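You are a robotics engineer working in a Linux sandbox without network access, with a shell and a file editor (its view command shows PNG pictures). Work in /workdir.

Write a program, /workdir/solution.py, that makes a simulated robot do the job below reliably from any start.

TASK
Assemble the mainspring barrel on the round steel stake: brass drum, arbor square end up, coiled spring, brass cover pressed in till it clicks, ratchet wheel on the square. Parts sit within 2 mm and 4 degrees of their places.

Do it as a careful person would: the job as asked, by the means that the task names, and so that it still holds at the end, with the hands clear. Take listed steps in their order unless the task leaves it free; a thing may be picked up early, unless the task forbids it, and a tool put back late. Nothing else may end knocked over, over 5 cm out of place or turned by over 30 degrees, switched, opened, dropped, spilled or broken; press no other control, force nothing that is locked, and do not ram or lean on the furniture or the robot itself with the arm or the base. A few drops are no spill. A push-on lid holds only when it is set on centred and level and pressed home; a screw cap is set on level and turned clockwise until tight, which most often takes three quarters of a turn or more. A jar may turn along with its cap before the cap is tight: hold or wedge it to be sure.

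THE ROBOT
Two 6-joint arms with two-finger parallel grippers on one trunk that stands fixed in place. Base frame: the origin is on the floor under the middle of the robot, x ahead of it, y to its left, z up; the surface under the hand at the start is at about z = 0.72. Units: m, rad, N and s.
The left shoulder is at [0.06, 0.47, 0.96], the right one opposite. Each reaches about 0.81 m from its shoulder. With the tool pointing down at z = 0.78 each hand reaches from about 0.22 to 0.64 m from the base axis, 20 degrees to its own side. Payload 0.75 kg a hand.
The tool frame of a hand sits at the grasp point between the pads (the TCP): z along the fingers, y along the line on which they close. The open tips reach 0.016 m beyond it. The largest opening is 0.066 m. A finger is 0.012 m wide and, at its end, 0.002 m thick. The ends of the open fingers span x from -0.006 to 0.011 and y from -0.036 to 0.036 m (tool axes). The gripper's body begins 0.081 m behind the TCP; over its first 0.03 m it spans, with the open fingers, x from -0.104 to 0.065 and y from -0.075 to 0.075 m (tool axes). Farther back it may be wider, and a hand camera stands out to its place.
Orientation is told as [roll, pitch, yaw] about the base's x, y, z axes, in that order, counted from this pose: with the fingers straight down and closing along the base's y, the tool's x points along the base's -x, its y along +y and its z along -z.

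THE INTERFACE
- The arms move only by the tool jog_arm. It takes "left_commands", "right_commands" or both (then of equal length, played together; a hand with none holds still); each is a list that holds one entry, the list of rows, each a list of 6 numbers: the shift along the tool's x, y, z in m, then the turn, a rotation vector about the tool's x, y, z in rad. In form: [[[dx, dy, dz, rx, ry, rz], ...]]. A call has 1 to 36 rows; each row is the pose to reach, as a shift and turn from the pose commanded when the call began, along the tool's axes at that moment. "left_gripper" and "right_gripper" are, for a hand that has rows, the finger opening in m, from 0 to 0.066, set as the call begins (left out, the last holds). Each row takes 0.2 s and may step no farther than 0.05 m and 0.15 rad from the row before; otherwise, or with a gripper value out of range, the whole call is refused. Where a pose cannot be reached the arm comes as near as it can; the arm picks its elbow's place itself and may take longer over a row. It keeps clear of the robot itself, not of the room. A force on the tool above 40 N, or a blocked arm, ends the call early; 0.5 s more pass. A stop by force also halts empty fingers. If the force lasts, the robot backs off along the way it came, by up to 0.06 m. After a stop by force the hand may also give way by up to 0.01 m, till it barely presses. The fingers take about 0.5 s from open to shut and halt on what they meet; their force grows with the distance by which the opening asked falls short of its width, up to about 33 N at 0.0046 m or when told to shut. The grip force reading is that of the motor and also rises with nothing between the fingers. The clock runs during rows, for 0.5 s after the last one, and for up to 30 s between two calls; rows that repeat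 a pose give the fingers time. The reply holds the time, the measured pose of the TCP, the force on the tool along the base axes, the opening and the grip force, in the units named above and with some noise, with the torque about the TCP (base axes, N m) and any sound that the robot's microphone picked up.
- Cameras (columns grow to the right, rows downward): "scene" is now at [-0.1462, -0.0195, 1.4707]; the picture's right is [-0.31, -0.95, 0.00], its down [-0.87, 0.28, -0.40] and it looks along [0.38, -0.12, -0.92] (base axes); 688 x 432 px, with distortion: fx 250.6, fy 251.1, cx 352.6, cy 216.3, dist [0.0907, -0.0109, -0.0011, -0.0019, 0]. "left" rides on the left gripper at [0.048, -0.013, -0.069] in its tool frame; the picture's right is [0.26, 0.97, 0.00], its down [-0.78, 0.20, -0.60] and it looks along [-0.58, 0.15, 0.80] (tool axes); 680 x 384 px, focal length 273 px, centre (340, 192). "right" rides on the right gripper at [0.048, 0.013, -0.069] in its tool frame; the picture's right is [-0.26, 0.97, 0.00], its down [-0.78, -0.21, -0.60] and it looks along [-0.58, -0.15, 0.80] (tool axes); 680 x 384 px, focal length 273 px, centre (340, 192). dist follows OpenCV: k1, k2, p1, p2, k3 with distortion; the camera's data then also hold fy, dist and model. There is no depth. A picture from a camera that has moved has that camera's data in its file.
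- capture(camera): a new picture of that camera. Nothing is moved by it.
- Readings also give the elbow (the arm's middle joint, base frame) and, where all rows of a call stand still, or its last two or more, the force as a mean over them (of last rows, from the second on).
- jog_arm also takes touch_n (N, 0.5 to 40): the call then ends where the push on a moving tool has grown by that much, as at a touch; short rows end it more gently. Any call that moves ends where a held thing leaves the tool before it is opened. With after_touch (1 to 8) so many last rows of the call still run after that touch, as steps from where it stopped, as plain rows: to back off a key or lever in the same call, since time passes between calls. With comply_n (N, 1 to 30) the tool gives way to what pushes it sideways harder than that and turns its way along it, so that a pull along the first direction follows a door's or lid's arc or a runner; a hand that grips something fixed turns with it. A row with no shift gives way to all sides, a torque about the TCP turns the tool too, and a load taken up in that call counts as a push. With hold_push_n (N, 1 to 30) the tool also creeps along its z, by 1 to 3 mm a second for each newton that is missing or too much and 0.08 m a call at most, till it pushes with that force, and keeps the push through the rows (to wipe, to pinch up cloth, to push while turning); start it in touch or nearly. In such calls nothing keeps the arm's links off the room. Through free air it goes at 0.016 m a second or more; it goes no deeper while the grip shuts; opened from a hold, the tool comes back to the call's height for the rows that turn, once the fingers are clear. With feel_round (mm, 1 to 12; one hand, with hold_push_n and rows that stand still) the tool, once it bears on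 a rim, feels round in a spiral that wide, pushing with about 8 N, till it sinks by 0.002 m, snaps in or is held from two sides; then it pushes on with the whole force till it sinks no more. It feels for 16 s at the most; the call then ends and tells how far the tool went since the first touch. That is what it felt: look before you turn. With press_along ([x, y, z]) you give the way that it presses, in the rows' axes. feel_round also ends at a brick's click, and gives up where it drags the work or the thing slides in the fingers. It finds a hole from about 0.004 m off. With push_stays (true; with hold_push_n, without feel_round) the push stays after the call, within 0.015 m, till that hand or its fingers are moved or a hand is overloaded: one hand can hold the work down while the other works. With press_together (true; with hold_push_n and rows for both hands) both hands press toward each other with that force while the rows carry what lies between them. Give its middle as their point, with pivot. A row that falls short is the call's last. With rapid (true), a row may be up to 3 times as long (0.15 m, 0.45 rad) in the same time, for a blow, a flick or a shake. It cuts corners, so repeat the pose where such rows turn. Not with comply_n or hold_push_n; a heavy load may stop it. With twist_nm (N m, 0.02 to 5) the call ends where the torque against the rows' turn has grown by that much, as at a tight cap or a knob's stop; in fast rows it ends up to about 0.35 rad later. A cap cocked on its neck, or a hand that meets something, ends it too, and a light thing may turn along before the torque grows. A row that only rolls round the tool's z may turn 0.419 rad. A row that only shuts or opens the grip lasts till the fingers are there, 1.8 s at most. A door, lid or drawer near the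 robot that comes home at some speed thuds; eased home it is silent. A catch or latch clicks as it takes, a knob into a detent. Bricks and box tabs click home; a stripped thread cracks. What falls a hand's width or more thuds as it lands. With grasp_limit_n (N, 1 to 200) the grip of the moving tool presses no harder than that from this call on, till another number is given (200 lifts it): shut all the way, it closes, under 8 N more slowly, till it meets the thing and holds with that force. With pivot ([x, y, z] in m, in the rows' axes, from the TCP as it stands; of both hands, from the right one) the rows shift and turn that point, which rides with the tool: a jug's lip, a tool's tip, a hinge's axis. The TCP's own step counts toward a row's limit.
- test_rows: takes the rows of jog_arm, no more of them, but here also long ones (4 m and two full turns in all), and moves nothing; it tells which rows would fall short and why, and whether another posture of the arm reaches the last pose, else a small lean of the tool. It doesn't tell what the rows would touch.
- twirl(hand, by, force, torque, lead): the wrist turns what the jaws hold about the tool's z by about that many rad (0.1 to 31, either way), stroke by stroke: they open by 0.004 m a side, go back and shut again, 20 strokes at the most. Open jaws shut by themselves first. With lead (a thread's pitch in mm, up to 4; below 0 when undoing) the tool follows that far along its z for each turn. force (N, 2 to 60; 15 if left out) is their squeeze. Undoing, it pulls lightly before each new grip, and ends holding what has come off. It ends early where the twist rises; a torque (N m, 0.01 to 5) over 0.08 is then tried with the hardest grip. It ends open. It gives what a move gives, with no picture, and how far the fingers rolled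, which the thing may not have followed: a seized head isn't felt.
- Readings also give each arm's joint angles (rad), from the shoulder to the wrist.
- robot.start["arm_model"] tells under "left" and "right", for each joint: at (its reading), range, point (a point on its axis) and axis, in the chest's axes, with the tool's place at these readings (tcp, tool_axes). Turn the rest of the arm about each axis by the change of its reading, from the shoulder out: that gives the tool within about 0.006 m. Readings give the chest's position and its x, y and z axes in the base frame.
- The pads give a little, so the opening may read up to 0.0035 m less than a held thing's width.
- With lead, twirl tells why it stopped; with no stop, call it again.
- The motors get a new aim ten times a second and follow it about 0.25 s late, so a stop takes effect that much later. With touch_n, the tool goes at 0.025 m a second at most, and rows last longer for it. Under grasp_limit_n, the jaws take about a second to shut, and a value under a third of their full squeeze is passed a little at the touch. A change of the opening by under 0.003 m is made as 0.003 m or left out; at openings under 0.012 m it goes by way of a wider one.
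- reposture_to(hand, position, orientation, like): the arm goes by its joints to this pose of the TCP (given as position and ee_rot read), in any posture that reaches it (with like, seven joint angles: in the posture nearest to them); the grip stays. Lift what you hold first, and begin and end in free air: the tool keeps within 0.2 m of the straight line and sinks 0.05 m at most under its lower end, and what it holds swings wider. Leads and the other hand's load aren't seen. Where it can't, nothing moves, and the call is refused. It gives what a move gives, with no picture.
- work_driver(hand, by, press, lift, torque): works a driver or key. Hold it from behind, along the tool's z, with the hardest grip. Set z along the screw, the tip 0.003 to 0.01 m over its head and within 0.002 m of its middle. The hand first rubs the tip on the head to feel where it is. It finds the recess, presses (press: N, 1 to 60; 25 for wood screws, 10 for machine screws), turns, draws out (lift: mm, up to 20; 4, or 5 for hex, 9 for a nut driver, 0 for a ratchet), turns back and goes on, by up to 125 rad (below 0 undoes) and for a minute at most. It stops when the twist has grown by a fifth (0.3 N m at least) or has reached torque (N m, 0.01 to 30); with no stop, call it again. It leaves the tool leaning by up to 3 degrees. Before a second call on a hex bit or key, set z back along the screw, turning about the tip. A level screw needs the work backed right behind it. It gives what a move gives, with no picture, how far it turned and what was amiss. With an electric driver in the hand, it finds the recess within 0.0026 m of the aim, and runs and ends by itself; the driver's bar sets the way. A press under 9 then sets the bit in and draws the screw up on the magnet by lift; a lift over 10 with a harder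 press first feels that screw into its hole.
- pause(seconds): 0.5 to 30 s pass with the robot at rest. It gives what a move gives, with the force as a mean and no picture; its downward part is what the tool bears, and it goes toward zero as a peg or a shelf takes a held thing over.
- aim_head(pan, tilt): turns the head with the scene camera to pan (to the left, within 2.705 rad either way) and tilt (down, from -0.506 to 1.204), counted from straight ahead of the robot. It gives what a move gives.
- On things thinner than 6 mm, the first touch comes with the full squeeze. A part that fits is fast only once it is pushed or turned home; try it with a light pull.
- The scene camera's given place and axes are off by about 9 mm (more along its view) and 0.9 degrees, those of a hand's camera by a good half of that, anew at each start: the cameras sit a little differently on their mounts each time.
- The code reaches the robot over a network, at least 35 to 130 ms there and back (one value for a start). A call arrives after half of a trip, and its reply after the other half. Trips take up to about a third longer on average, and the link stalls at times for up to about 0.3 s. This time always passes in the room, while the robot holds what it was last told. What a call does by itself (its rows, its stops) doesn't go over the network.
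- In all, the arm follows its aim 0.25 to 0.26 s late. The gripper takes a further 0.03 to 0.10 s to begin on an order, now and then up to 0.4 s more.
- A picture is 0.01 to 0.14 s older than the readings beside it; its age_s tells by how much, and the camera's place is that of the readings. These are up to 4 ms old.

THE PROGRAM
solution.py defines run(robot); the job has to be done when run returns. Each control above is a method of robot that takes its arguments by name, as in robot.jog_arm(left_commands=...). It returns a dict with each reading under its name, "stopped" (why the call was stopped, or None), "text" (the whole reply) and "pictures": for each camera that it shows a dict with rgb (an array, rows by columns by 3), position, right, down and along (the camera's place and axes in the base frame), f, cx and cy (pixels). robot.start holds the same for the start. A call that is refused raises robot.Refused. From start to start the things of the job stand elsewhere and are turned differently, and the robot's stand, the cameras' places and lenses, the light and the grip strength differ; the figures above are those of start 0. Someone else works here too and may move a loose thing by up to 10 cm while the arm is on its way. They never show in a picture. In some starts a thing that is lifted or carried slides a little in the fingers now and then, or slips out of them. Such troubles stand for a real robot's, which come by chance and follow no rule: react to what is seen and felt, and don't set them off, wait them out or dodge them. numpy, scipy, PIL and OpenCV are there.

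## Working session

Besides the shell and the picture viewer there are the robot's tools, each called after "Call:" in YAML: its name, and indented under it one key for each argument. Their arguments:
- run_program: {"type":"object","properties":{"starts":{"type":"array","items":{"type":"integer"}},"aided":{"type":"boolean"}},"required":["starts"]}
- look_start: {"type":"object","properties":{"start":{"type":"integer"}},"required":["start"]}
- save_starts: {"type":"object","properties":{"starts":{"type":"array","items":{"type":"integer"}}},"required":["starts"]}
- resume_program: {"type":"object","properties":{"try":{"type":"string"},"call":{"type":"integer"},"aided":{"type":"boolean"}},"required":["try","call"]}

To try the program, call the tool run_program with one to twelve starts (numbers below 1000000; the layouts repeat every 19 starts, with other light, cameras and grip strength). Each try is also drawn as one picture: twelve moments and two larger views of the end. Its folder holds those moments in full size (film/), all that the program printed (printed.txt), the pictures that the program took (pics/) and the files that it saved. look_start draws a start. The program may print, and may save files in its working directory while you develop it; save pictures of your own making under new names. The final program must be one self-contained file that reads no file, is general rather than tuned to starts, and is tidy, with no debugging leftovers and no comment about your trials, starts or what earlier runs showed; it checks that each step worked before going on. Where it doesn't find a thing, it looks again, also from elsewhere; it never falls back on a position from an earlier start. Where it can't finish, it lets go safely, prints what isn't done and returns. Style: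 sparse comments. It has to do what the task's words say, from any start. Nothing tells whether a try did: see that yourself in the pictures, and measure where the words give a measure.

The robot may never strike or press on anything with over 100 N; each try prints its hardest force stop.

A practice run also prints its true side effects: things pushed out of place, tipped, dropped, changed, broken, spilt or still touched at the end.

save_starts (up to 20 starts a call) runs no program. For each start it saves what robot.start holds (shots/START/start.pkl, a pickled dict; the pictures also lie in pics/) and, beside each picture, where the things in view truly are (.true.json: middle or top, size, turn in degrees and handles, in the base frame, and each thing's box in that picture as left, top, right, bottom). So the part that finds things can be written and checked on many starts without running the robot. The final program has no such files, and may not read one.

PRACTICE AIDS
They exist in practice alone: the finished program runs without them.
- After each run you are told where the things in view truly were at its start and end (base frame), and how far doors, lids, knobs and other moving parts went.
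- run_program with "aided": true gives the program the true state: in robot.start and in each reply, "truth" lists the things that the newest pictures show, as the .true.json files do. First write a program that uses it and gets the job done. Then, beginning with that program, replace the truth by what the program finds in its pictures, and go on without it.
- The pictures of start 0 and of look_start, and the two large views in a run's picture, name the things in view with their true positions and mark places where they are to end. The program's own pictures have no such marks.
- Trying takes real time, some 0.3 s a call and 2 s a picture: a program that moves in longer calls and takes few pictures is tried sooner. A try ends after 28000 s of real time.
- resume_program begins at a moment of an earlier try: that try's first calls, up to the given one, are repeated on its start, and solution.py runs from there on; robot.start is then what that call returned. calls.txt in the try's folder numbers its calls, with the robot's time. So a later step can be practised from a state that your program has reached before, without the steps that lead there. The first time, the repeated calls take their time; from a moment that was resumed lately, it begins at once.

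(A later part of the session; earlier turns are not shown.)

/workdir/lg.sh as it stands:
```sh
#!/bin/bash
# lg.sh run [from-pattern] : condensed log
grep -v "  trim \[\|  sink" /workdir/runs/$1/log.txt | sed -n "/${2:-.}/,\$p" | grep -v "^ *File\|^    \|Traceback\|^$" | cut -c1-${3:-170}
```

```bash
cd /workdir; ./lg.sh 013_start16 . 150| head -40; ./lg.sh 013_start0 . 150 | grep -v survey | head -75
```

```text
  5 calibrated left 0.78 [-3.7 -3.1 -2.8]
 10 calibrated right 0.92 [-6.3 -1.9 2.0]
 12 survey stake [422.3 117.5 720.0] 0.42 (array([420., 100., 735.]), 0, -90.0)
 12 survey drum [439.7 220.8 720.0] 0.38 (array([447., 207., 731.]), 0, -78.0)
 12 survey arbor [340.6 277.6 730.0] 0.26 (array([345., 265., 758.]), 0, -108.0)
 12 survey spring [281.7 55.4 720.0] 0.42 (array([283.,  43., 727.]), 0, 12.0)
 12 survey cover [324.8 153.6 720.0] 0.38 (array([329., 142., 725.]), 0, 80.0)
 12 survey ratchet [380.0 -43.8 720.0] 0.57 (array([384., -61., 726.]), 0, -52.0)
 13 yaw left 0.26 cost 0.18 [0.6 1.0 1.0 0.3 1.5 0.8]
 15 refind stake 1.82 d [-1.6 -19.0 0.1] sag [3.3 0.3 1.6] at [420.7 98.5 720.1]
 16 yaw left 0.26 cost 0.03 [0.6 1.0 1.0 0.4 1.4 0.8]
 18 refind stake 1.79 d [2.0 -1.1 -0.8] sag [2.3 -0.7 1.1] at [422.7 97.4 719.3]
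 20 refind stake 1.75 d [-0.1 0.0 -0.1] sag [2.3 -0.7 1.1] at [422.5 97.4 719.2]
 22 refind stake 1.94 d [0.2 -0.3 0.5] sag [2.3 -0.7 1.0] at [422.7 97.1 719.7]
 22 yaw error -0.09
 22 ===== drum
 23 yaw left 0.26 cost 0.03 [0.5 0.9 1.2 0.3 1.3 0.6]
 25 refind drum 1.82 d [8.6 3.0 -0.5] sag [2.2 0.3 0.9] at [448.7 203.7 719.5]
 26 yaw left 0.26 cost 0.00 [0.5 0.9 1.2 0.3 1.3 0.6]
 28 refind drum 0.10 d [0.0 0.0 0.0] sag [2.2 0.3 0.9] at [448.7 203.7 719.5]
 28 TROUBLE Lost('the drum was not found')
 33 survey drum [459.8 262.0 720.0] 0.35 (array([473., 269., 731.]), 0, -76.0)
 34 yaw left 0.39 cost 0.19 [0.3 0.9 1.3 0.3 1.3 0.6]
 36 refind drum 1.89 d [16.1 4.4 0.3] sag [2.2 -0.0 0.9] at [475.9 266.5 720.3]
 37 yaw left 0.65 cost 0.04 [0.3 0.9 1.4 0.4 1.2 0.7]
 39 refind drum 1.91 d [0.2 2.2 -0.3] sag [2.6 -0.1 1.1] at [476.1 268.7 719.9]
 41 refind drum 1.83 d [-0.1 0.5 -0.1] sag [2.7 0.0 1.2] at [476.0 269.2 719.8]
 43 gripped 53.00 [-0.1 -0.1 12.5] 33.10
 46 held drum 1.62 [-0.1 -0.2 12.4] tilt [-25.9 -0.1] spin -40.51 w 53.00
 46 TROUBLE Trouble('a pose is out of reach')
 46 TROUBLE Trouble('a pose is out of reach')
 46 TROUBLE Trouble('a pose is out of reach')
lib.Trouble: a pose is out of reach
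 46 real 60.59
  5 calibrated left 0.89 [-0.1 -9.5 2.3]
 10 calibrated right 0.91 [-0.4 -3.2 2.1]
 13 yaw right 5.24 cost 0.25 [0.7 1.0 0.9 0.5 1.1 1.6]
 15 refind stake 2.04 d [-5.1 1.1 -4.0] sag [0.5 2.0 0.3] at [421.1 -0.9 716.0]
 17 refind stake 2.06 d [-0.3 -2.0 -0.1] sag [0.6 2.0 0.3] at [420.8 -2.9 715.9]
 19 refind stake 1.99 d [0.5 2.5 0.2] sag [0.6 1.9 0.3] at [421.3 -0.4 716.1]
 19 yaw error 2.36
 19 ===== drum
 21 yaw left 4.71 cost 0.12 [1.0 0.8 1.6 -0.3 1.2 -0.4]
 23 refind drum 1.81 d [9.4 0.7 3.3] sag [-0.0 -3.2 -0.0] at [319.9 177.2 723.3]
 24 yaw left 4.58 cost 0.02 [1.0 0.8 1.6 -0.3 1.2 -0.5]
 26 refind drum 0.08 d [0.0 0.0 0.0] sag [-0.0 -3.2 -0.0] at [319.9 177.2 723.3]
 26 TROUBLE Lost('the drum was not found')
 32 yaw left 4.19 cost 0.18 [1.1 0.9 1.4 -0.5 1.2 -0.8]
 34 refind drum 1.78 d [12.5 -0.4 3.0] sag [1.1 -2.2 0.6] at [370.2 127.1 723.0]
 35 yaw left 3.67 cost 0.12 [1.1 0.7 1.6 -0.6 0.9 -1.1]
 37 refind drum 1.87 d [-0.1 0.9 -1.9] sag [1.3 -1.2 0.7] at [370.1 128.0 721.1]
 38 yaw left 3.67 cost 0.15 [1.1 0.7 1.6 -0.6 0.9 -1.1]
 40 refind drum 1.85 d [0.0 0.3 0.4] sag [1.2 -1.6 0.6] at [370.1 128.3 721.5]
 42 refind drum 1.80 d [0.1 -0.2 0.2] sag [1.2 -1.8 0.6] at [370.2 128.1 721.7]
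 45 gripped 53.00 [0.8 -1.7 12.7] 33.00
 48 held drum 1.62 [-0.3 -0.1 12.5] tilt [-25.5 0.3] spin 147.54 w 53.00
 48 spot [320.0 -10.0 721.7]
 57 yaw left 0.52 cost 0.48 [0.9 1.0 1.1 0.5 1.2 1.2]
 71 yaw right 2.49 cost 0.24 [1.2 1.0 1.1 -0.4 1.2 -1.1]
 73 refind drum 1.87 d [0.6 -4.9 -1.5] sag [1.3 -0.4 3.2] at [323.1 -16.3 718.6]
 74 yaw right 2.36 cost 0.04 [1.2 1.0 1.0 -0.4 1.3 -0.9]
 76 refind drum 1.81 d [0.3 1.2 -0.0] sag [1.0 -0.1 3.1] at [323.4 -15.1 718.6]
 78 refind drum 1.67 d [-0.1 0.1 0.0] sag [0.7 -0.1 2.9] at [323.3 -15.0 718.6]
 83 gripped 52.40 [0.8 -2.1 13.9] 33.20
 86 held drum 1.57 [0.1 -0.1 13.6] tilt [-25.4 -0.1] spin 48.58 w 52.40
 89 held drum 1.58 [-0.0 -0.0 13.3] tilt [-24.9 -0.5] spin 48.53 w 52.40
 89 refind stake 1.98 d [-1.6 -1.3 1.8] sag [-1.4 2.4 2.0] at [419.7 -1.7 717.9]
 92 held drum 1.70 [-0.1 -0.0 13.2] tilt [-24.5 -0.5] spin 48.43 w 52.40
 92 refind stake 2.11 d [0.5 -0.8 -1.5] sag [-1.4 2.4 2.0] at [420.2 -2.5 716.4]
 99 down [0.9 0.7 26.4] lag [-3.0 6.1 -0.4 -6.8 6.6 9.7] [-5.9, -8.2, 5.0]
100 end [0.9 0.7 26.4] lag [-3.2 8.1 -3.8 -6.9 9.9 10.0] [-5.6, -7.1, 4.7]
106 refind stake 1.73 d [-0.6 -0.1 0.3] sag [-1.2 2.0 2.1] at [419.6 -2.6 716.7]
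106   seat drum 2.36 [-0.1 0.0 26.1] tilt [0.0 -0.0] spin -14.39 (array([419.,   0., 757.]), 0, 66.0)
106 ===== arbor
108 yaw left 0.00 cost 0.13 [0.5 0.9 1.3 0.3 1.4 0.4]
110 refind arbor 1.95 d [-0.2 6.3 1.9] sag [-1.4 -0.8 -0.7] at [406.1 204.2 731.9]
111 yaw left 0.00 cost 0.01 [0.5 0.9 1.3 0.2 1.4 0.5]
113 refind arbor 1.99 d [0.3 -0.4 0.0] sag [-1.6 -0.9 -0.8] at [406.4 203.9 731.9]
115 refind arbor 2.03 d [0.6 -0.5 -0.2] sag [-1.6 -1.4 -0.7] at [406.9 203.4 731.7]
118 gripped 12.20 [0.1 -0.3 22.4] 33.10
121 held arbor 1.59 [0.5 -0.1 23.1] tilt [-25.1 0.3] spin 5.66 w 12.20
121 spot [320.0 -20.0 731.7]
122 yaw left 0.65 cost 0.11 [0.9 1.0 1.0 0.5 1.2 1.4]
140 yaw right 0.00 cost 0.20 [0.9 1.1 0.9 0.3 1.4 0.8]
142 refind arbor 0.41 d [0.0 0.0 0.0] sag [-1.2 2.0 2.1] at [321.8 -20.7 718.9]
142 refind arbor 0.41 d [0.0 0.0 0.0] sag [-1.2 2.0 2.1] at [321.8 -20.7 718.9]
142 TROUBLE Lost('the arbor was not found')
146 yaw left 4.58 cost 0.19 [0.9 0.8 1.4 -0.4 1.3 -0.6]
148 refind arbor 1.67 d [2.0 7.0 2.3] sag [-2.5 -2.5 -1.1] at [404.4 201.3 732.3]
149 yaw left 3.93 cost 0.10 [0.9 0.6 1.8 -0.7 0.9 -1.0]
151 refind arbor 1.67 d [1.7 4.0 -0.4] sag [-2.2 -1.3 -1.0] at [406.1 205.3 731.9]
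152 yaw left 4.45 cost 0.09 [0.9 0.7 1.5 -0.5 1.2 -0.7]
154 refind arbor 1.64 d [-1.1 0.6 0.2] sag [-2.9 0.5 -1.4] at [405.0 205.9 732.1]
155 yaw left 4.71 cost 0.07 [0.8 0.8 1.5 -0.4 1.2 -0.6]
157 refind arbor 1.41 d [-0.3 -0.3 -0.3] sag [-3.4 1.8 -1.7] at [404.7 205.6 731.7]
159 refind arbor 1.15 d [3.1 -3.6 0.6] sag [-2.0 -0.3 -1.0] at [407.8 202.0 732.4]
165 gripped 0.00 [-1.5 1.9 25.0] 25.90
165 TROUBLE Trouble('the arbor was not gripped')
170 yaw left 5.50 cost 0.23 [0.7 0.9 1.2 -0.1 1.5 -0.1]
172 refind arbor 1.65 d [-2.1 1.1 12.4] sag [-2.2 1.1 -1.1] at [404.1 203.1 732.4]
173 yaw left 4.06 cost 0.16 [0.9 0.6 1.7 -0.6 0.9 -1.0]
175 refind arbor 1.62 d [3.0 4.7 -1.1] sag [-2.5 1.0 -1.2] at [407.0 207.8 731.2]
176 yaw left 4.58 cost 0.08 [0.8 0.7 1.5 -0.4 1.2 -0.7]
178 refind arbor 1.55 d [-1.6 0.5 0.3] sag [-2.6 2.8 -1.3] at [405.5 208.3 731.5]
179 yaw left 0.52 cost 0.14 [0.5 0.7 1.5 0.3 1.2 0.8]
181 refind arbor 1.73 d [-2.0 -6.8 -0.8] sag [-1.4 1.0 -0.7] at [403.5 201.5 730.7]
183 refind arbor 1.66 d [0.3 -1.2 -0.0] sag [-2.1 1.4 -1.0] at [403.9 200.3 730.6]
185 refind arbor 1.37 d [0.6 0.4 -0.7] sag [-1.4 3.0 -0.8] at [404.4 200.7 729.9]
187 gripped 0.00 [1.3 -0.3 22.8] 25.30
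```

```bash
cd /workdir && ls && wc -l src/*.py
```

```text
__pycache__
build.py
data.py
dev.py
devlog.py
dims.py
exp.py
explib.py
layouts.txt
lg.sh
lib.py
m2.py
meas.py
models.py
mont.py
pics
plot.py
replay.py
runs
scenes.py
shots
solution.py
src
start0
surv.py
tmp
v0.py
viz.py
zoom.py
  103 src/a_base.py
   93 src/b1_shape.py
   52 src/b2_parts.py
  216 src/b3_view.py
   65 src/c_kin.py
  174 src/d_arm.py
   79 src/e_hand.py
   35 src/f_plan.py
   59 src/g_survey.py
  320 src/h_job.py
 1196 total
```

```bash
cd /workdir && cat src/a_base.py src/b1_shape.py src/b2_parts.py src/b3_view.py
```

```text
"""Assembles the mainspring barrel on the stake. Lengths are in mm, angles in rad."""
import copy
from collections import namedtuple

import cv2
import numpy as np

UP = np.array([0.0, 0.0, 1.0])
TOOL_DOWN = np.diag([-1.0, 1.0, -1.0])


class Trouble(Exception):
    """A step did not work."""


class Lost(Trouble):
    def __init__(self, name):
        super().__init__(f"the {name} was not found")
        self.name = name


def unit(v):
    return v / np.linalg.norm(v, axis=-1, keepdims=True)


def rot(w):
    return cv2.Rodrigues(np.asarray(w, float))[0]


def rotvec(R):
    w = np.array([R[2, 1] - R[1, 2], R[0, 2] - R[2, 0], R[1, 0] - R[0, 1]]) / 2
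    s, c = np.linalg.norm(w), (np.trace(R) - 1) / 2
    if s < 1e-4 and c < 0:
        return cv2.Rodrigues(np.ascontiguousarray(R))[0].ravel()
    return w * np.arctan2(s, c) / max(s, 1e-12)


def proper(R):
    u, _, v = np.linalg.svd(R)
    return u @ v


def pose(R=None, p=(0, 0, 0)):
    T = np.eye(4)
    T[:3, :3] = np.eye(3) if R is None else R
    T[:3, 3] = p
    return T


def inv(T):
    return pose(T[:3, :3].T, -T[:3, :3].T @ T[:3, 3])


def apply(T, P):
    return np.asarray(P, float) @ T[:3, :3].T + T[:3, 3]


def lifted(z):
    return pose(p=(0, 0, z))


def spun(angle):
    return pose(rot(UP * angle))


def shifted(T, d):
    return pose(T[:3, :3], T[:3, 3] + d)


def swing(a, b):
    """The smallest turn that takes direction a to direction b."""
    w = np.cross(a, b)
    s = np.linalg.norm(w)
    return rot(w * np.arctan2(s, a @ b) / max(s, 1e-12))


def angle_between(a, b):
    return np.arctan2(np.linalg.norm(np.cross(a, b)), a @ b)


def wrap(a, period=2 * np.pi):
    return (a + period / 2) % period - period / 2


def from_rpy(e):
    return rot([0, 0, e[2]]) @ rot([0, e[1], 0]) @ rot([e[0], 0, 0]) @ TOOL_DOWN


def to_rpy(R):
    M = R @ TOOL_DOWN
    return [np.arctan2(M[2, 1], M[2, 2]), -np.arcsin(np.clip(M[2, 0], -1, 1)), np.arctan2(M[1, 0], M[0, 0])]


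def heading(T):
    return np.arctan2(T[1, 0], T[0, 0])


def apart(a, b):
    return np.hypot(a[0] - b[0], a[1] - b[1])


def best(scored):
    return max(scored, key=lambda entry: entry[0])
def square(half, z):
    return np.array([[half, half, z], [-half, half, z], [-half, -half, z], [half, -half, z]], float)


def circle(r, z, n=32):
    a = np.arange(n) * 2 * np.pi / n
    return np.c_[r * np.cos(a), r * np.sin(a), np.full(n, z)]


def loop(P):
    return list(zip(P, np.roll(P, -1, axis=0)))


class Shape:
    """The edges that a thing shows, and the bodies that hide them. It stands on z = 0."""

    def __init__(self, rings=(), walls=(), lines=(), profiles=(), boxes=()):
        self.rings = np.reshape(rings, (-1, 2)).astype(float)
        self.walls = np.reshape(walls, (-1, 3)).astype(float)
        self.lines = np.reshape(lines, (-1, 2, 3)).astype(float)
        self.boxes = np.reshape(boxes, (-1, 3)).astype(float)
        self.faces = np.reshape([f for p in profiles for f in loop(np.array(p, float))], (-1, 2, 2))

    def __add__(self, other):
        both = Shape()
        for name in vars(both):
            setattr(both, name, np.concatenate([getattr(self, name), getattr(other, name)]))
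        return both

    def corners(self):
        return np.vstack([circle(r, z) for r, z in self.rings] + [self.lines.reshape(-1, 3)])

    def hides(self, P, eye, skin=0.3):
        D = unit(eye - P) + 1e-9
        (r0, z0), (r1, z1) = self.faces.transpose(1, 2, 0)[..., None]
        z1 = np.where(np.abs(z1 - z0) < 1e-3, z0 + 1e-3, z1)
        slope = (r1 - r0) / (z1 - z0)
        r = r0 + slope * (P[:, 2] - z0)
        a = (D[:, :2] ** 2).sum(1) - (slope * D[:, 2]) ** 2
        b = (P[:, :2] * D[:, :2]).sum(1) - r * slope * D[:, 2]
        root = b * b - a * ((P[:, :2] ** 2).sum(1) - r * r)
        out = np.zeros(len(P), bool)
        for sign in (-1, 1):
            s = (sign * np.sqrt(np.abs(root)) - b) / a
            part = (P[:, 2] + s * D[:, 2] - z0) / (z1 - z0)
            out |= ((root > 0) & (s > skin) & (part > 0) & (part < 1)).any(0)
        for half, low, high in self.boxes:
            s = (np.array([[-half, -half, low], [half, half, high]])[:, None] - P) / D
            out |= s.max(0).min(1) > np.maximum(s.min(0).max(1), 0) + skin
        return out

    def edges(self, eye, step):
        """Points on the edges that show from the eye, with the edges' directions."""
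        points, ways = [], []
        for r, z in self.rings:
            P = circle(r, z, int(max(8, 2 * np.pi * r / step)))
            points.append(P)
            ways.append(P[:, [1, 0, 2]] * [-1 / r, 1 / r, 0])
        lines = list(self.lines)
        far = np.hypot(eye[0], eye[1])
        for r, z0, z1 in self.walls[self.walls[:, 0] < far]:
            for a in np.arctan2(eye[1], eye[0]) + np.array([-1, 1]) * np.arccos(r / far):
                lines.append([np.array([(r + 0.01) * np.cos(a), (r + 0.01) * np.sin(a), z]) for z in (z0, z1)])
        for a, b in lines:
            n = int(np.linalg.norm(np.cross(b - a, unit(eye - a))) / step + 0.3)
            points.append(a + np.outer((np.arange(n) + 0.5) / max(n, 1), b - a))
            ways.append(np.tile(unit(b - a), (n, 1)))
        points, ways = np.vstack(points), np.vstack(ways)
        shown = ~self.hides(points, eye)
        return points[shown], ways[shown]


class Group:
    """Shapes with their poses. They hide each other; screens only hide."""

    def __init__(self, members, screens=()):
        self.members, self.screens = list(members), list(screens)

    def corners(self):
        return np.vstack([apply(T, shape.corners()) for shape, T in self.members])

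    def edges(self, eye, step):
        points, ways = [], []
        for shape, T in self.members:
            P, W = shape.edges(apply(inv(T), eye), step)
            P, W = apply(T, P), W @ T[:3, :3].T
            for other, U in self.members + self.screens:
                if other is not shape:
                    shown = ~other.hides(apply(inv(U), P), apply(inv(U), eye))
                    P, W = P[shown], W[shown]
            points.append(P)
            ways.append(W)
        return np.vstack(points), np.vstack(ways)
def turned(profile, rings, walls=()):
    """A lathe part. The rings and walls that show are given by their corners in the profile."""
    return Shape([profile[i] for i in rings], [(*profile[i], profile[i + 1][1]) for i in walls], profiles=[profile])


def prism(half, z0, z1):
    edges = loop(square(half, z0)) + loop(square(half, z1)) + list(zip(square(half, z0), square(half, z1)))
    return Shape(lines=edges, boxes=[(half, z0, z1)])


def finger_corners(width, side, back):
    """Near-outer, near-inner and far-inner edge of a finger, so far back from its tip."""
    return np.array([[-4.9 - 0.21 * back, side * (width / 2 + 1.85 + 0.42 * back), back],
                     [-4.9 - 0.30 * back, side * (width / 2 + 0.094 * back), back],
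                     [4.9 + 0.35 * back, side * (width / 2 + 0.094 * back), back]])


def finger_tips(width):
    lines = []
    for side in (-1, 1):
        tip, near, far = (finger_corners(width, side, back) for back in (0, 1, 22))
        lines += [(near[0], far[0]), (near[2], far[2]), (tip[1] + [1, 0, 0], tip[2] - [1, 0, 0])]
    return Shape(lines=lines)


SAW = np.stack([circle(14.5, 3, 24), apply(spun(0.267), circle(17.4, 3, 24))], 1).reshape(-1, 3)
SQUARE_HOLE = Shape(lines=loop(square(2.9, 11)))
TOOTHLESS = turned([(3.2, 0), (15.5, 0), (15.5, 3), (7.5, 3), (7.5, 11), (3.2, 11)], range(2, 6), [3])
SHAPES = {
    "stake": turned([(4.4, 5), (0, 5), (0, 0), (40, 0), (40, 28.8), (39, 29.8), (31.6, 29.8), (30.45, 28.8), (30.45, 26), (4.4, 26)],
                    range(3, 10), [3]),
    "drum": turned([(4.3, 0), (29, 0), (29, 4.7), (26.3, 4.7), (26.3, 23.2), (23.9, 23.2), (23.9, 20), (22, 20), (22, 3.8), (4.8, 3.8)],
                   range(3, 10), [3]),
    "arbor": turned([(0, 0), (4, 0), (4, 12), (7, 12), (7, 26.5), (5.5, 28.5), (4, 28.5), (4, 39.3), (0, 39.3)], range(1, 8), [1, 3, 6])
    + prism(2.65, 39.3, 57),
    "spring": turned([(9.2, 0), (20.2, 0), (20.2, 15), (9.2, 15)], range(4), [1]),
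    "cover": turned([(4.05, 0), (23.3, 0), (23.3, 2.6), (8.95, 2.6), (7.9, 3.65), (7.9, 10.7), (4.05, 10.7)], range(1, 7), [4]),
    "ratchet": turned([(0, 0), (14.3, 0), (14.3, 3), (7.5, 3), (7.5, 11), (0, 11)], [3, 4], [3]) + Shape(lines=loop(SAW)) + SQUARE_HOLE,
    "block": prism(30, 0, 22),
}
SHAPES["arbor in block"] = Group([(SHAPES["arbor"], np.eye(4)), (SHAPES["block"], lifted(-10))])

# Over the table: a part's foot when seated, and where it enters. Over its foot: its top and the finger tips. Its width there.
Part = namedtuple("Part", "seat entry top grasp width")
PARTS = {
    "drum": Part(26.0, 29.8, 23.2, 13.0, 52.6),
    "arbor": Part(17.7, 29.7, 57.0, 23.0, 13.0),
    "spring": Part(29.7, 49.2, 15.0, 10.5, 41.2),
    "cover": Part(46.1, 74.7, 10.7, 6.0, 14.5),
    "ratchet": Part(57.0, 74.7, 11.0, 6.5, 13.5),
}
KEYED = ("arbor", "ratchet")
COLOUR_AXES = np.array([[0.33, 0.34, 0.33], [0.9, -0.9, 0.0], [0.4, 0.4, -0.8]], np.float32)


def sample(image, uv):
    uv = np.asarray(uv, np.float32).reshape(len(uv), -1, 2)
    return cv2.remap(image, uv, None, cv2.INTER_LINEAR, borderMode=cv2.BORDER_CONSTANT)


def slopes(image):
    return [cv2.Scharr(image, cv2.CV_32F, dx, 1 - dx, scale=1 / 32) for dx in (1, 0)]


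class View:
    """A picture in which shapes are looked for. Poses are in the camera's frame."""

    def __init__(self, picture):
        self.rgb = picture["rgb"].astype(np.float32)
        self.K = np.array([[picture["f"], 0, picture["cx"] - 0.5], [0, picture["f"], picture["cy"] - 0.5], [0, 0, 1]])
        self.f = picture["f"]
        self.levels = [cv2.GaussianBlur(self.rgb, (0, 0), 0.55) @ COLOUR_AXES.T]
        for _ in range(2):
            self.levels.append(cv2.pyrDown(self.levels[-1]))
        self.gx, self.gy = slopes(self.levels[0])
        self.free = np.zeros(self.rgb.shape[:2], np.uint8)
        self.free[3:-3, 3:-3] = 1

    def softened(self, blur):
        new = copy.copy(self)
        new.levels = [cv2.GaussianBlur(level, (0, 0), blur / 2 ** i) for i, level in enumerate(self.levels)]
        new.gx, new.gy = slopes(new.levels[0])
        return new

    def project(self, P):
        return P[..., :2] / np.maximum(P[..., 2:], 1.0) * self.f + self.K[:2, 2]

    def hull(self, P):
        out = np.zeros_like(self.free)
        uv = np.clip(self.project(P), -3000, 3000)
        return cv2.fillConvexPoly(out, cv2.convexHull(np.round(uv).astype(np.int32)), 1)

    def silhouette(self, shape, T):
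        out = np.zeros_like(self.free)
        for face in shape.faces:
            a, b = (np.round(self.project(apply(T, circle(*corner)))).astype(np.int32) for corner in face)
            for quad in np.stack([a, b, np.roll(b, 1, 0), np.roll(a, 1, 0)], 1):
                cv2.fillConvexPoly(out, cv2.convexHull(quad), 1)
        for half, low, high in shape.boxes:
            out |= self.hull(apply(T, np.vstack([square(half, low), square(half, high)])))
        return out

    def without(self, mask, margin=2):
        new = copy.copy(self)
        new.free = self.free & (1 - cv2.dilate(mask, np.ones((2 * margin + 1,) * 2, np.uint8)))
        return new

    def outline(self, shape, T, gap=2.0):
        """The shape's edge points that are in plain view, and the share of all that they make up."""
        depth = apply(T, shape.corners().mean(0))[2]
        P, ways = shape.edges(inv(T)[:3, 3], gap * max(depth, 30) / self.f)
        free = sample(self.free, self.project(apply(T, P))).ravel() > 0
        return P[free], ways[free], free.mean()

    def crossings(self, T, P, ways, reach):
        """For each edge point: its place and normal in the picture, and the picture's edges along that normal."""
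        X = apply(T, P)
        uv = self.project(X)
        t = unit(self.project(X + 0.1 * ways @ T[:3, :3].T) - uv + 1e-9)
        n = t[:, ::-1] * [-1, 1]
        s = np.arange(-np.ceil(reach) - 1, np.ceil(reach) + 1.01, 0.5)
        at = uv[:, None] + s[:, None] * n[:, None]
        gx, gy = (sum(sample(g, at + k * t[:, None]) for k in (-1, 0, 1)) / 3 for g in (self.gx, self.gy))
        across, along = (np.linalg.norm(gx * d[:, None, :1] + gy * d[:, None, 1:], axis=2) for d in (n, t))
        before, peak, after = across[:, :-4], across[:, 2:-2], across[:, 4:]
        crest = (peak >= across[:, 1:-3]) & (peak > across[:, 3:-1])
        offset = s[2:-2] + np.clip(0.5 * (before - after) / np.minimum(before - 2 * peak + after, -1e-3), -0.6, 0.6)
        along = along[:, 2:-2]
        strength = crest * np.maximum(peak ** 2 - 3 * along ** 2, 0) / (peak ** 2 + along ** 2 + 25)
        return X, n, offset, strength

    def score(self, shape, T):
        P, ways, share = self.outline(shape, T)
        if len(P) < 12:
            return 0.0
        _, _, offset, strength = self.crossings(T, P, ways, 1)
        return float((strength * np.exp(-0.5 * (offset / 0.6) ** 2)).max(1).mean() * min(1, 0.7 + share))

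    def fit(self, shape, T, prior, spreads=(2.0, 1.4, 1.0, 0.7, 0.5, 0.4)):
        """Moves the shape till its edges lie on the picture's."""
        for i, spread in enumerate(spreads):
            if i % 3 == 0:
                P, ways, _ = self.outline(shape, T)
            if len(P) < 12:
                break
            X, n, offset, strength = self.crossings(T, P, ways, 2.2 * spread)
            pull = np.c_[n, -(n * X[:, :2]).sum(1) / X[:, 2]] * (self.f / X[:, 2:]) @ T[:3, :3]
            J = np.c_[pull, np.cross(P - prior.pivot, pull)]
            error, stiffness = prior.pull(T)
            x = np.zeros(6)
            for _ in range(3):
                w = strength * np.exp(-0.5 * ((offset - (J @ x)[:, None]) / spread) ** 2)
                w /= (w.sum(1, keepdims=True) + 0.15) * max(1.0, spread) ** 2
                x = np.linalg.solve(J.T * w.sum(1) @ J + stiffness, J.T @ (w * offset).sum(1) - stiffness @ error)
            T = T @ prior.step(x)
        return T

    def settle(self, shape, T, prior):
        """The best of several fits, begun around T. Returns its score and pose."""
        T = self.fit(shape, T, prior, (3.0, 2.2, 1.6, 1.2, 0.8, 0.5))
        kept = self.score(shape, T), T
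        tilt = min(prior.tilt, 0.05)
        for _ in range(2):
            before, T = kept
            pivot = apply(T, prior.pivot)
            nudges = [shifted(T, pivot * s * min(0.03, prior.along / pivot[2])) for s in (-1, 1)]
            nudges += [T @ prior.step(s * tilt * np.eye(6)[i]) for i in (3, 4) for s in (-1, 1) if tilt > 0.015]
            for N in nudges:
                N = self.fit(shape, N, prior, (1.4, 0.9, 0.6))
                kept = best([kept, (self.score(shape, N), N)])
            if kept[0] < before + 0.02:
                break
        T = self.fit(shape, kept[1], prior, (0.6, 0.5, 0.4))
        return self.score(shape, T), T

    def candidates(self, shape, T, reach, depth_error, spins=(0.0,), count=4):
        """The likeliest poses of the shape on the plane of T, within reach of it."""
        corners = shape.corners()
        middle = corners[:, 2].mean()
        grain = np.hypot(corners[:, 0], corners[:, 1]).max() / 20
        height = inv(T)[2, 3] - middle
        tile = min(2 * reach, 0.25 * height)
        steps = int(np.ceil(reach / tile - 0.5))
        scales = 1 + 0.05 * np.arange(-round(30 * depth_error / height), round(30 * depth_error / height) + 1)
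        found = []
        for x, y in tile * (np.mgrid[-steps:steps + 1, -steps:steps + 1].reshape(2, -1).T):
            if np.hypot(x, y) < reach + 0.7 * tile:
                found += self.search_tile(shape, T @ pose(p=(x, y, 0)), middle, tile, grain, scales, spins)
        kept = []
        for _, C in sorted(found, key=lambda f: -f[0]):
            spot = self.project(apply(C, UP * middle))
            if len(kept) < count and all(np.linalg.norm(spot - s) > 3 * grain * self.f / C[2, 3] for s, _ in kept):
                kept.append((spot, C))
        return [C for _, C in kept]

    def search_tile(self, shape, T, middle, tile, grain, scales, spins):
        eye, centre = inv(T)[:3, 3], apply(T, UP * middle)
        spot = self.project(centre)
        margin = 0.5 * tile * self.f / max(centre[2], 1)
        if centre[2] < 30 or np.any(spot < -margin) or np.any(spot > np.add(self.free.shape[::-1], margin)) \
                or np.hypot(eye[0], eye[1]) > 2.2 * (eye[2] - middle):
            return []
        templates = []
        for spin in spins:
            P, ways = (v @ spun(spin)[:3, :3].T for v in shape.edges(apply(spun(-spin), eye), 1.5 * grain))
            a, b = ((eye + (X - eye) * (middle - eye[2]) / (X[:, 2:] - eye[2]))[:, :2] for X in (P, P + 0.1 * ways))
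            twice = 2 * np.arctan2(*(b - a).T[::-1])
            templates += [(spin, s, a * s / grain, -np.cos(twice), -np.sin(twice)) for s in scales]
        shift = int(tile / grain / 2) + 2
        half = int(max(np.abs(t[2]).max() for t in templates)) + 2
        size = 2 * (half + shift) + 1
        plane = np.array([[grain, 0, -grain * (half + shift)], [0, grain, -grain * (half + shift)], [0, 0, 1]])
        H = self.K @ np.c_[T[:3, :2], centre] @ plane
        level = int(np.clip(np.log2(grain * self.f / centre[2]) + 0.5, 0, 2))
        flags = cv2.INTER_LINEAR | cv2.WARP_INVERSE_MAP
        top = cv2.warpPerspective(self.levels[level], np.diag([0.5 ** level, 0.5 ** level, 1]) @ H, (size, size), flags=flags)
        free = cv2.erode(cv2.warpPerspective(self.free, H, (size, size), flags=flags), np.ones((3, 3), np.uint8))
        if free.mean() < 0.15:
            return []
        gx, gy = slopes(cv2.GaussianBlur(top, (0, 0), 0.5))
        xx, yy, xy = (gx * gx).sum(2), (gy * gy).sum(2), (gx * gy).sum(2)
        plus, cross = (free * m / (xx + yy + 36) for m in (xx - yy, 2 * xy))
        found = []
        for spin, s, uv, cos, sin in templates:
            u, v = np.round(uv + half).astype(int).T
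            response = 0
            for field, weights in ((plus, cos), (cross, sin)):
                kernel = np.zeros((2 * half + 1,) * 2, np.float32)
                np.add.at(kernel, (v, u), weights / len(u))
                response = response + cv2.matchTemplate(field, kernel, cv2.TM_CCORR)
            _, value, _, at = cv2.minMaxLoc(response)
            C = T @ pose(p=np.r_[(np.array(at) - shift) * grain, 0]) @ spun(spin)
            found.append((value, shifted(C, apply(C, UP * middle) * (1 / s - 1))))
        return found


class Prior:
    """A pose as expected, and by how much it may be off: across, along its z, in tilt and in spin."""

    def __init__(self, T, across, along, tilt, spin=1e-4, height=0.0):
        self.T, self.along, self.tilt, self.pivot = T, along, tilt, UP * height
        self.stiffness = np.diag(1 / np.array([across, across, along, tilt, tilt, spin]) ** 2)

    def step(self, x):
        R = rot(x[3:])
        return pose(R, x[:3] + self.pivot - R @ self.pivot)

    def pull(self, T):
        shift = (apply(T, self.pivot) - apply(self.T, self.pivot)) @ T[:3, :3]
        axis = self.T[:3, 2] @ T[:3, :3]
        return np.r_[shift, axis[1], -axis[0], 0], self.stiffness


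def recognise(view, name, shape, T, reach, depth, tilt):
    """Looks for a thing near a pose in the camera's frame. Returns the fit, over 1 where it is good, and the pose."""
    middle, wide = shape.corners()[:, 2].mean(), reach > 20
    if name == "spring":
        view = view.softened(1.0)
    spins = np.arange(12) * np.pi / 24 if wide and name == "arbor" else (0.0,)
    starts = view.candidates(TOOTHLESS if name == "ratchet" else shape, T, reach, depth, spins, 4 if wide else 2) + [T]
    if name == "ratchet" and wide:
        starts = [view.settle(TOOTHLESS, C, Prior(C, 8, depth, tilt, height=middle))[1] for C in starts]
        starts = [C @ spun(k * np.pi / 36) for C in starts for k in range(3)]
    score, T = best(view.settle(shape, C, Prior(C, 8, depth, tilt, 0.1 if name in KEYED else 1e-4, middle)) for C in starts)
    if name == "ratchet":
        T = best((view.score(SQUARE_HOLE, U), U) for U in (T @ spun(k * np.pi / 12) for k in range(-2, 4)))[1]
    D.show(view, [(shape, T)], f"{name} {score:.2f}")  #dev
    return score / {"ratchet": 0.25, "spring": 0.33}.get(name, 0.36), T
```

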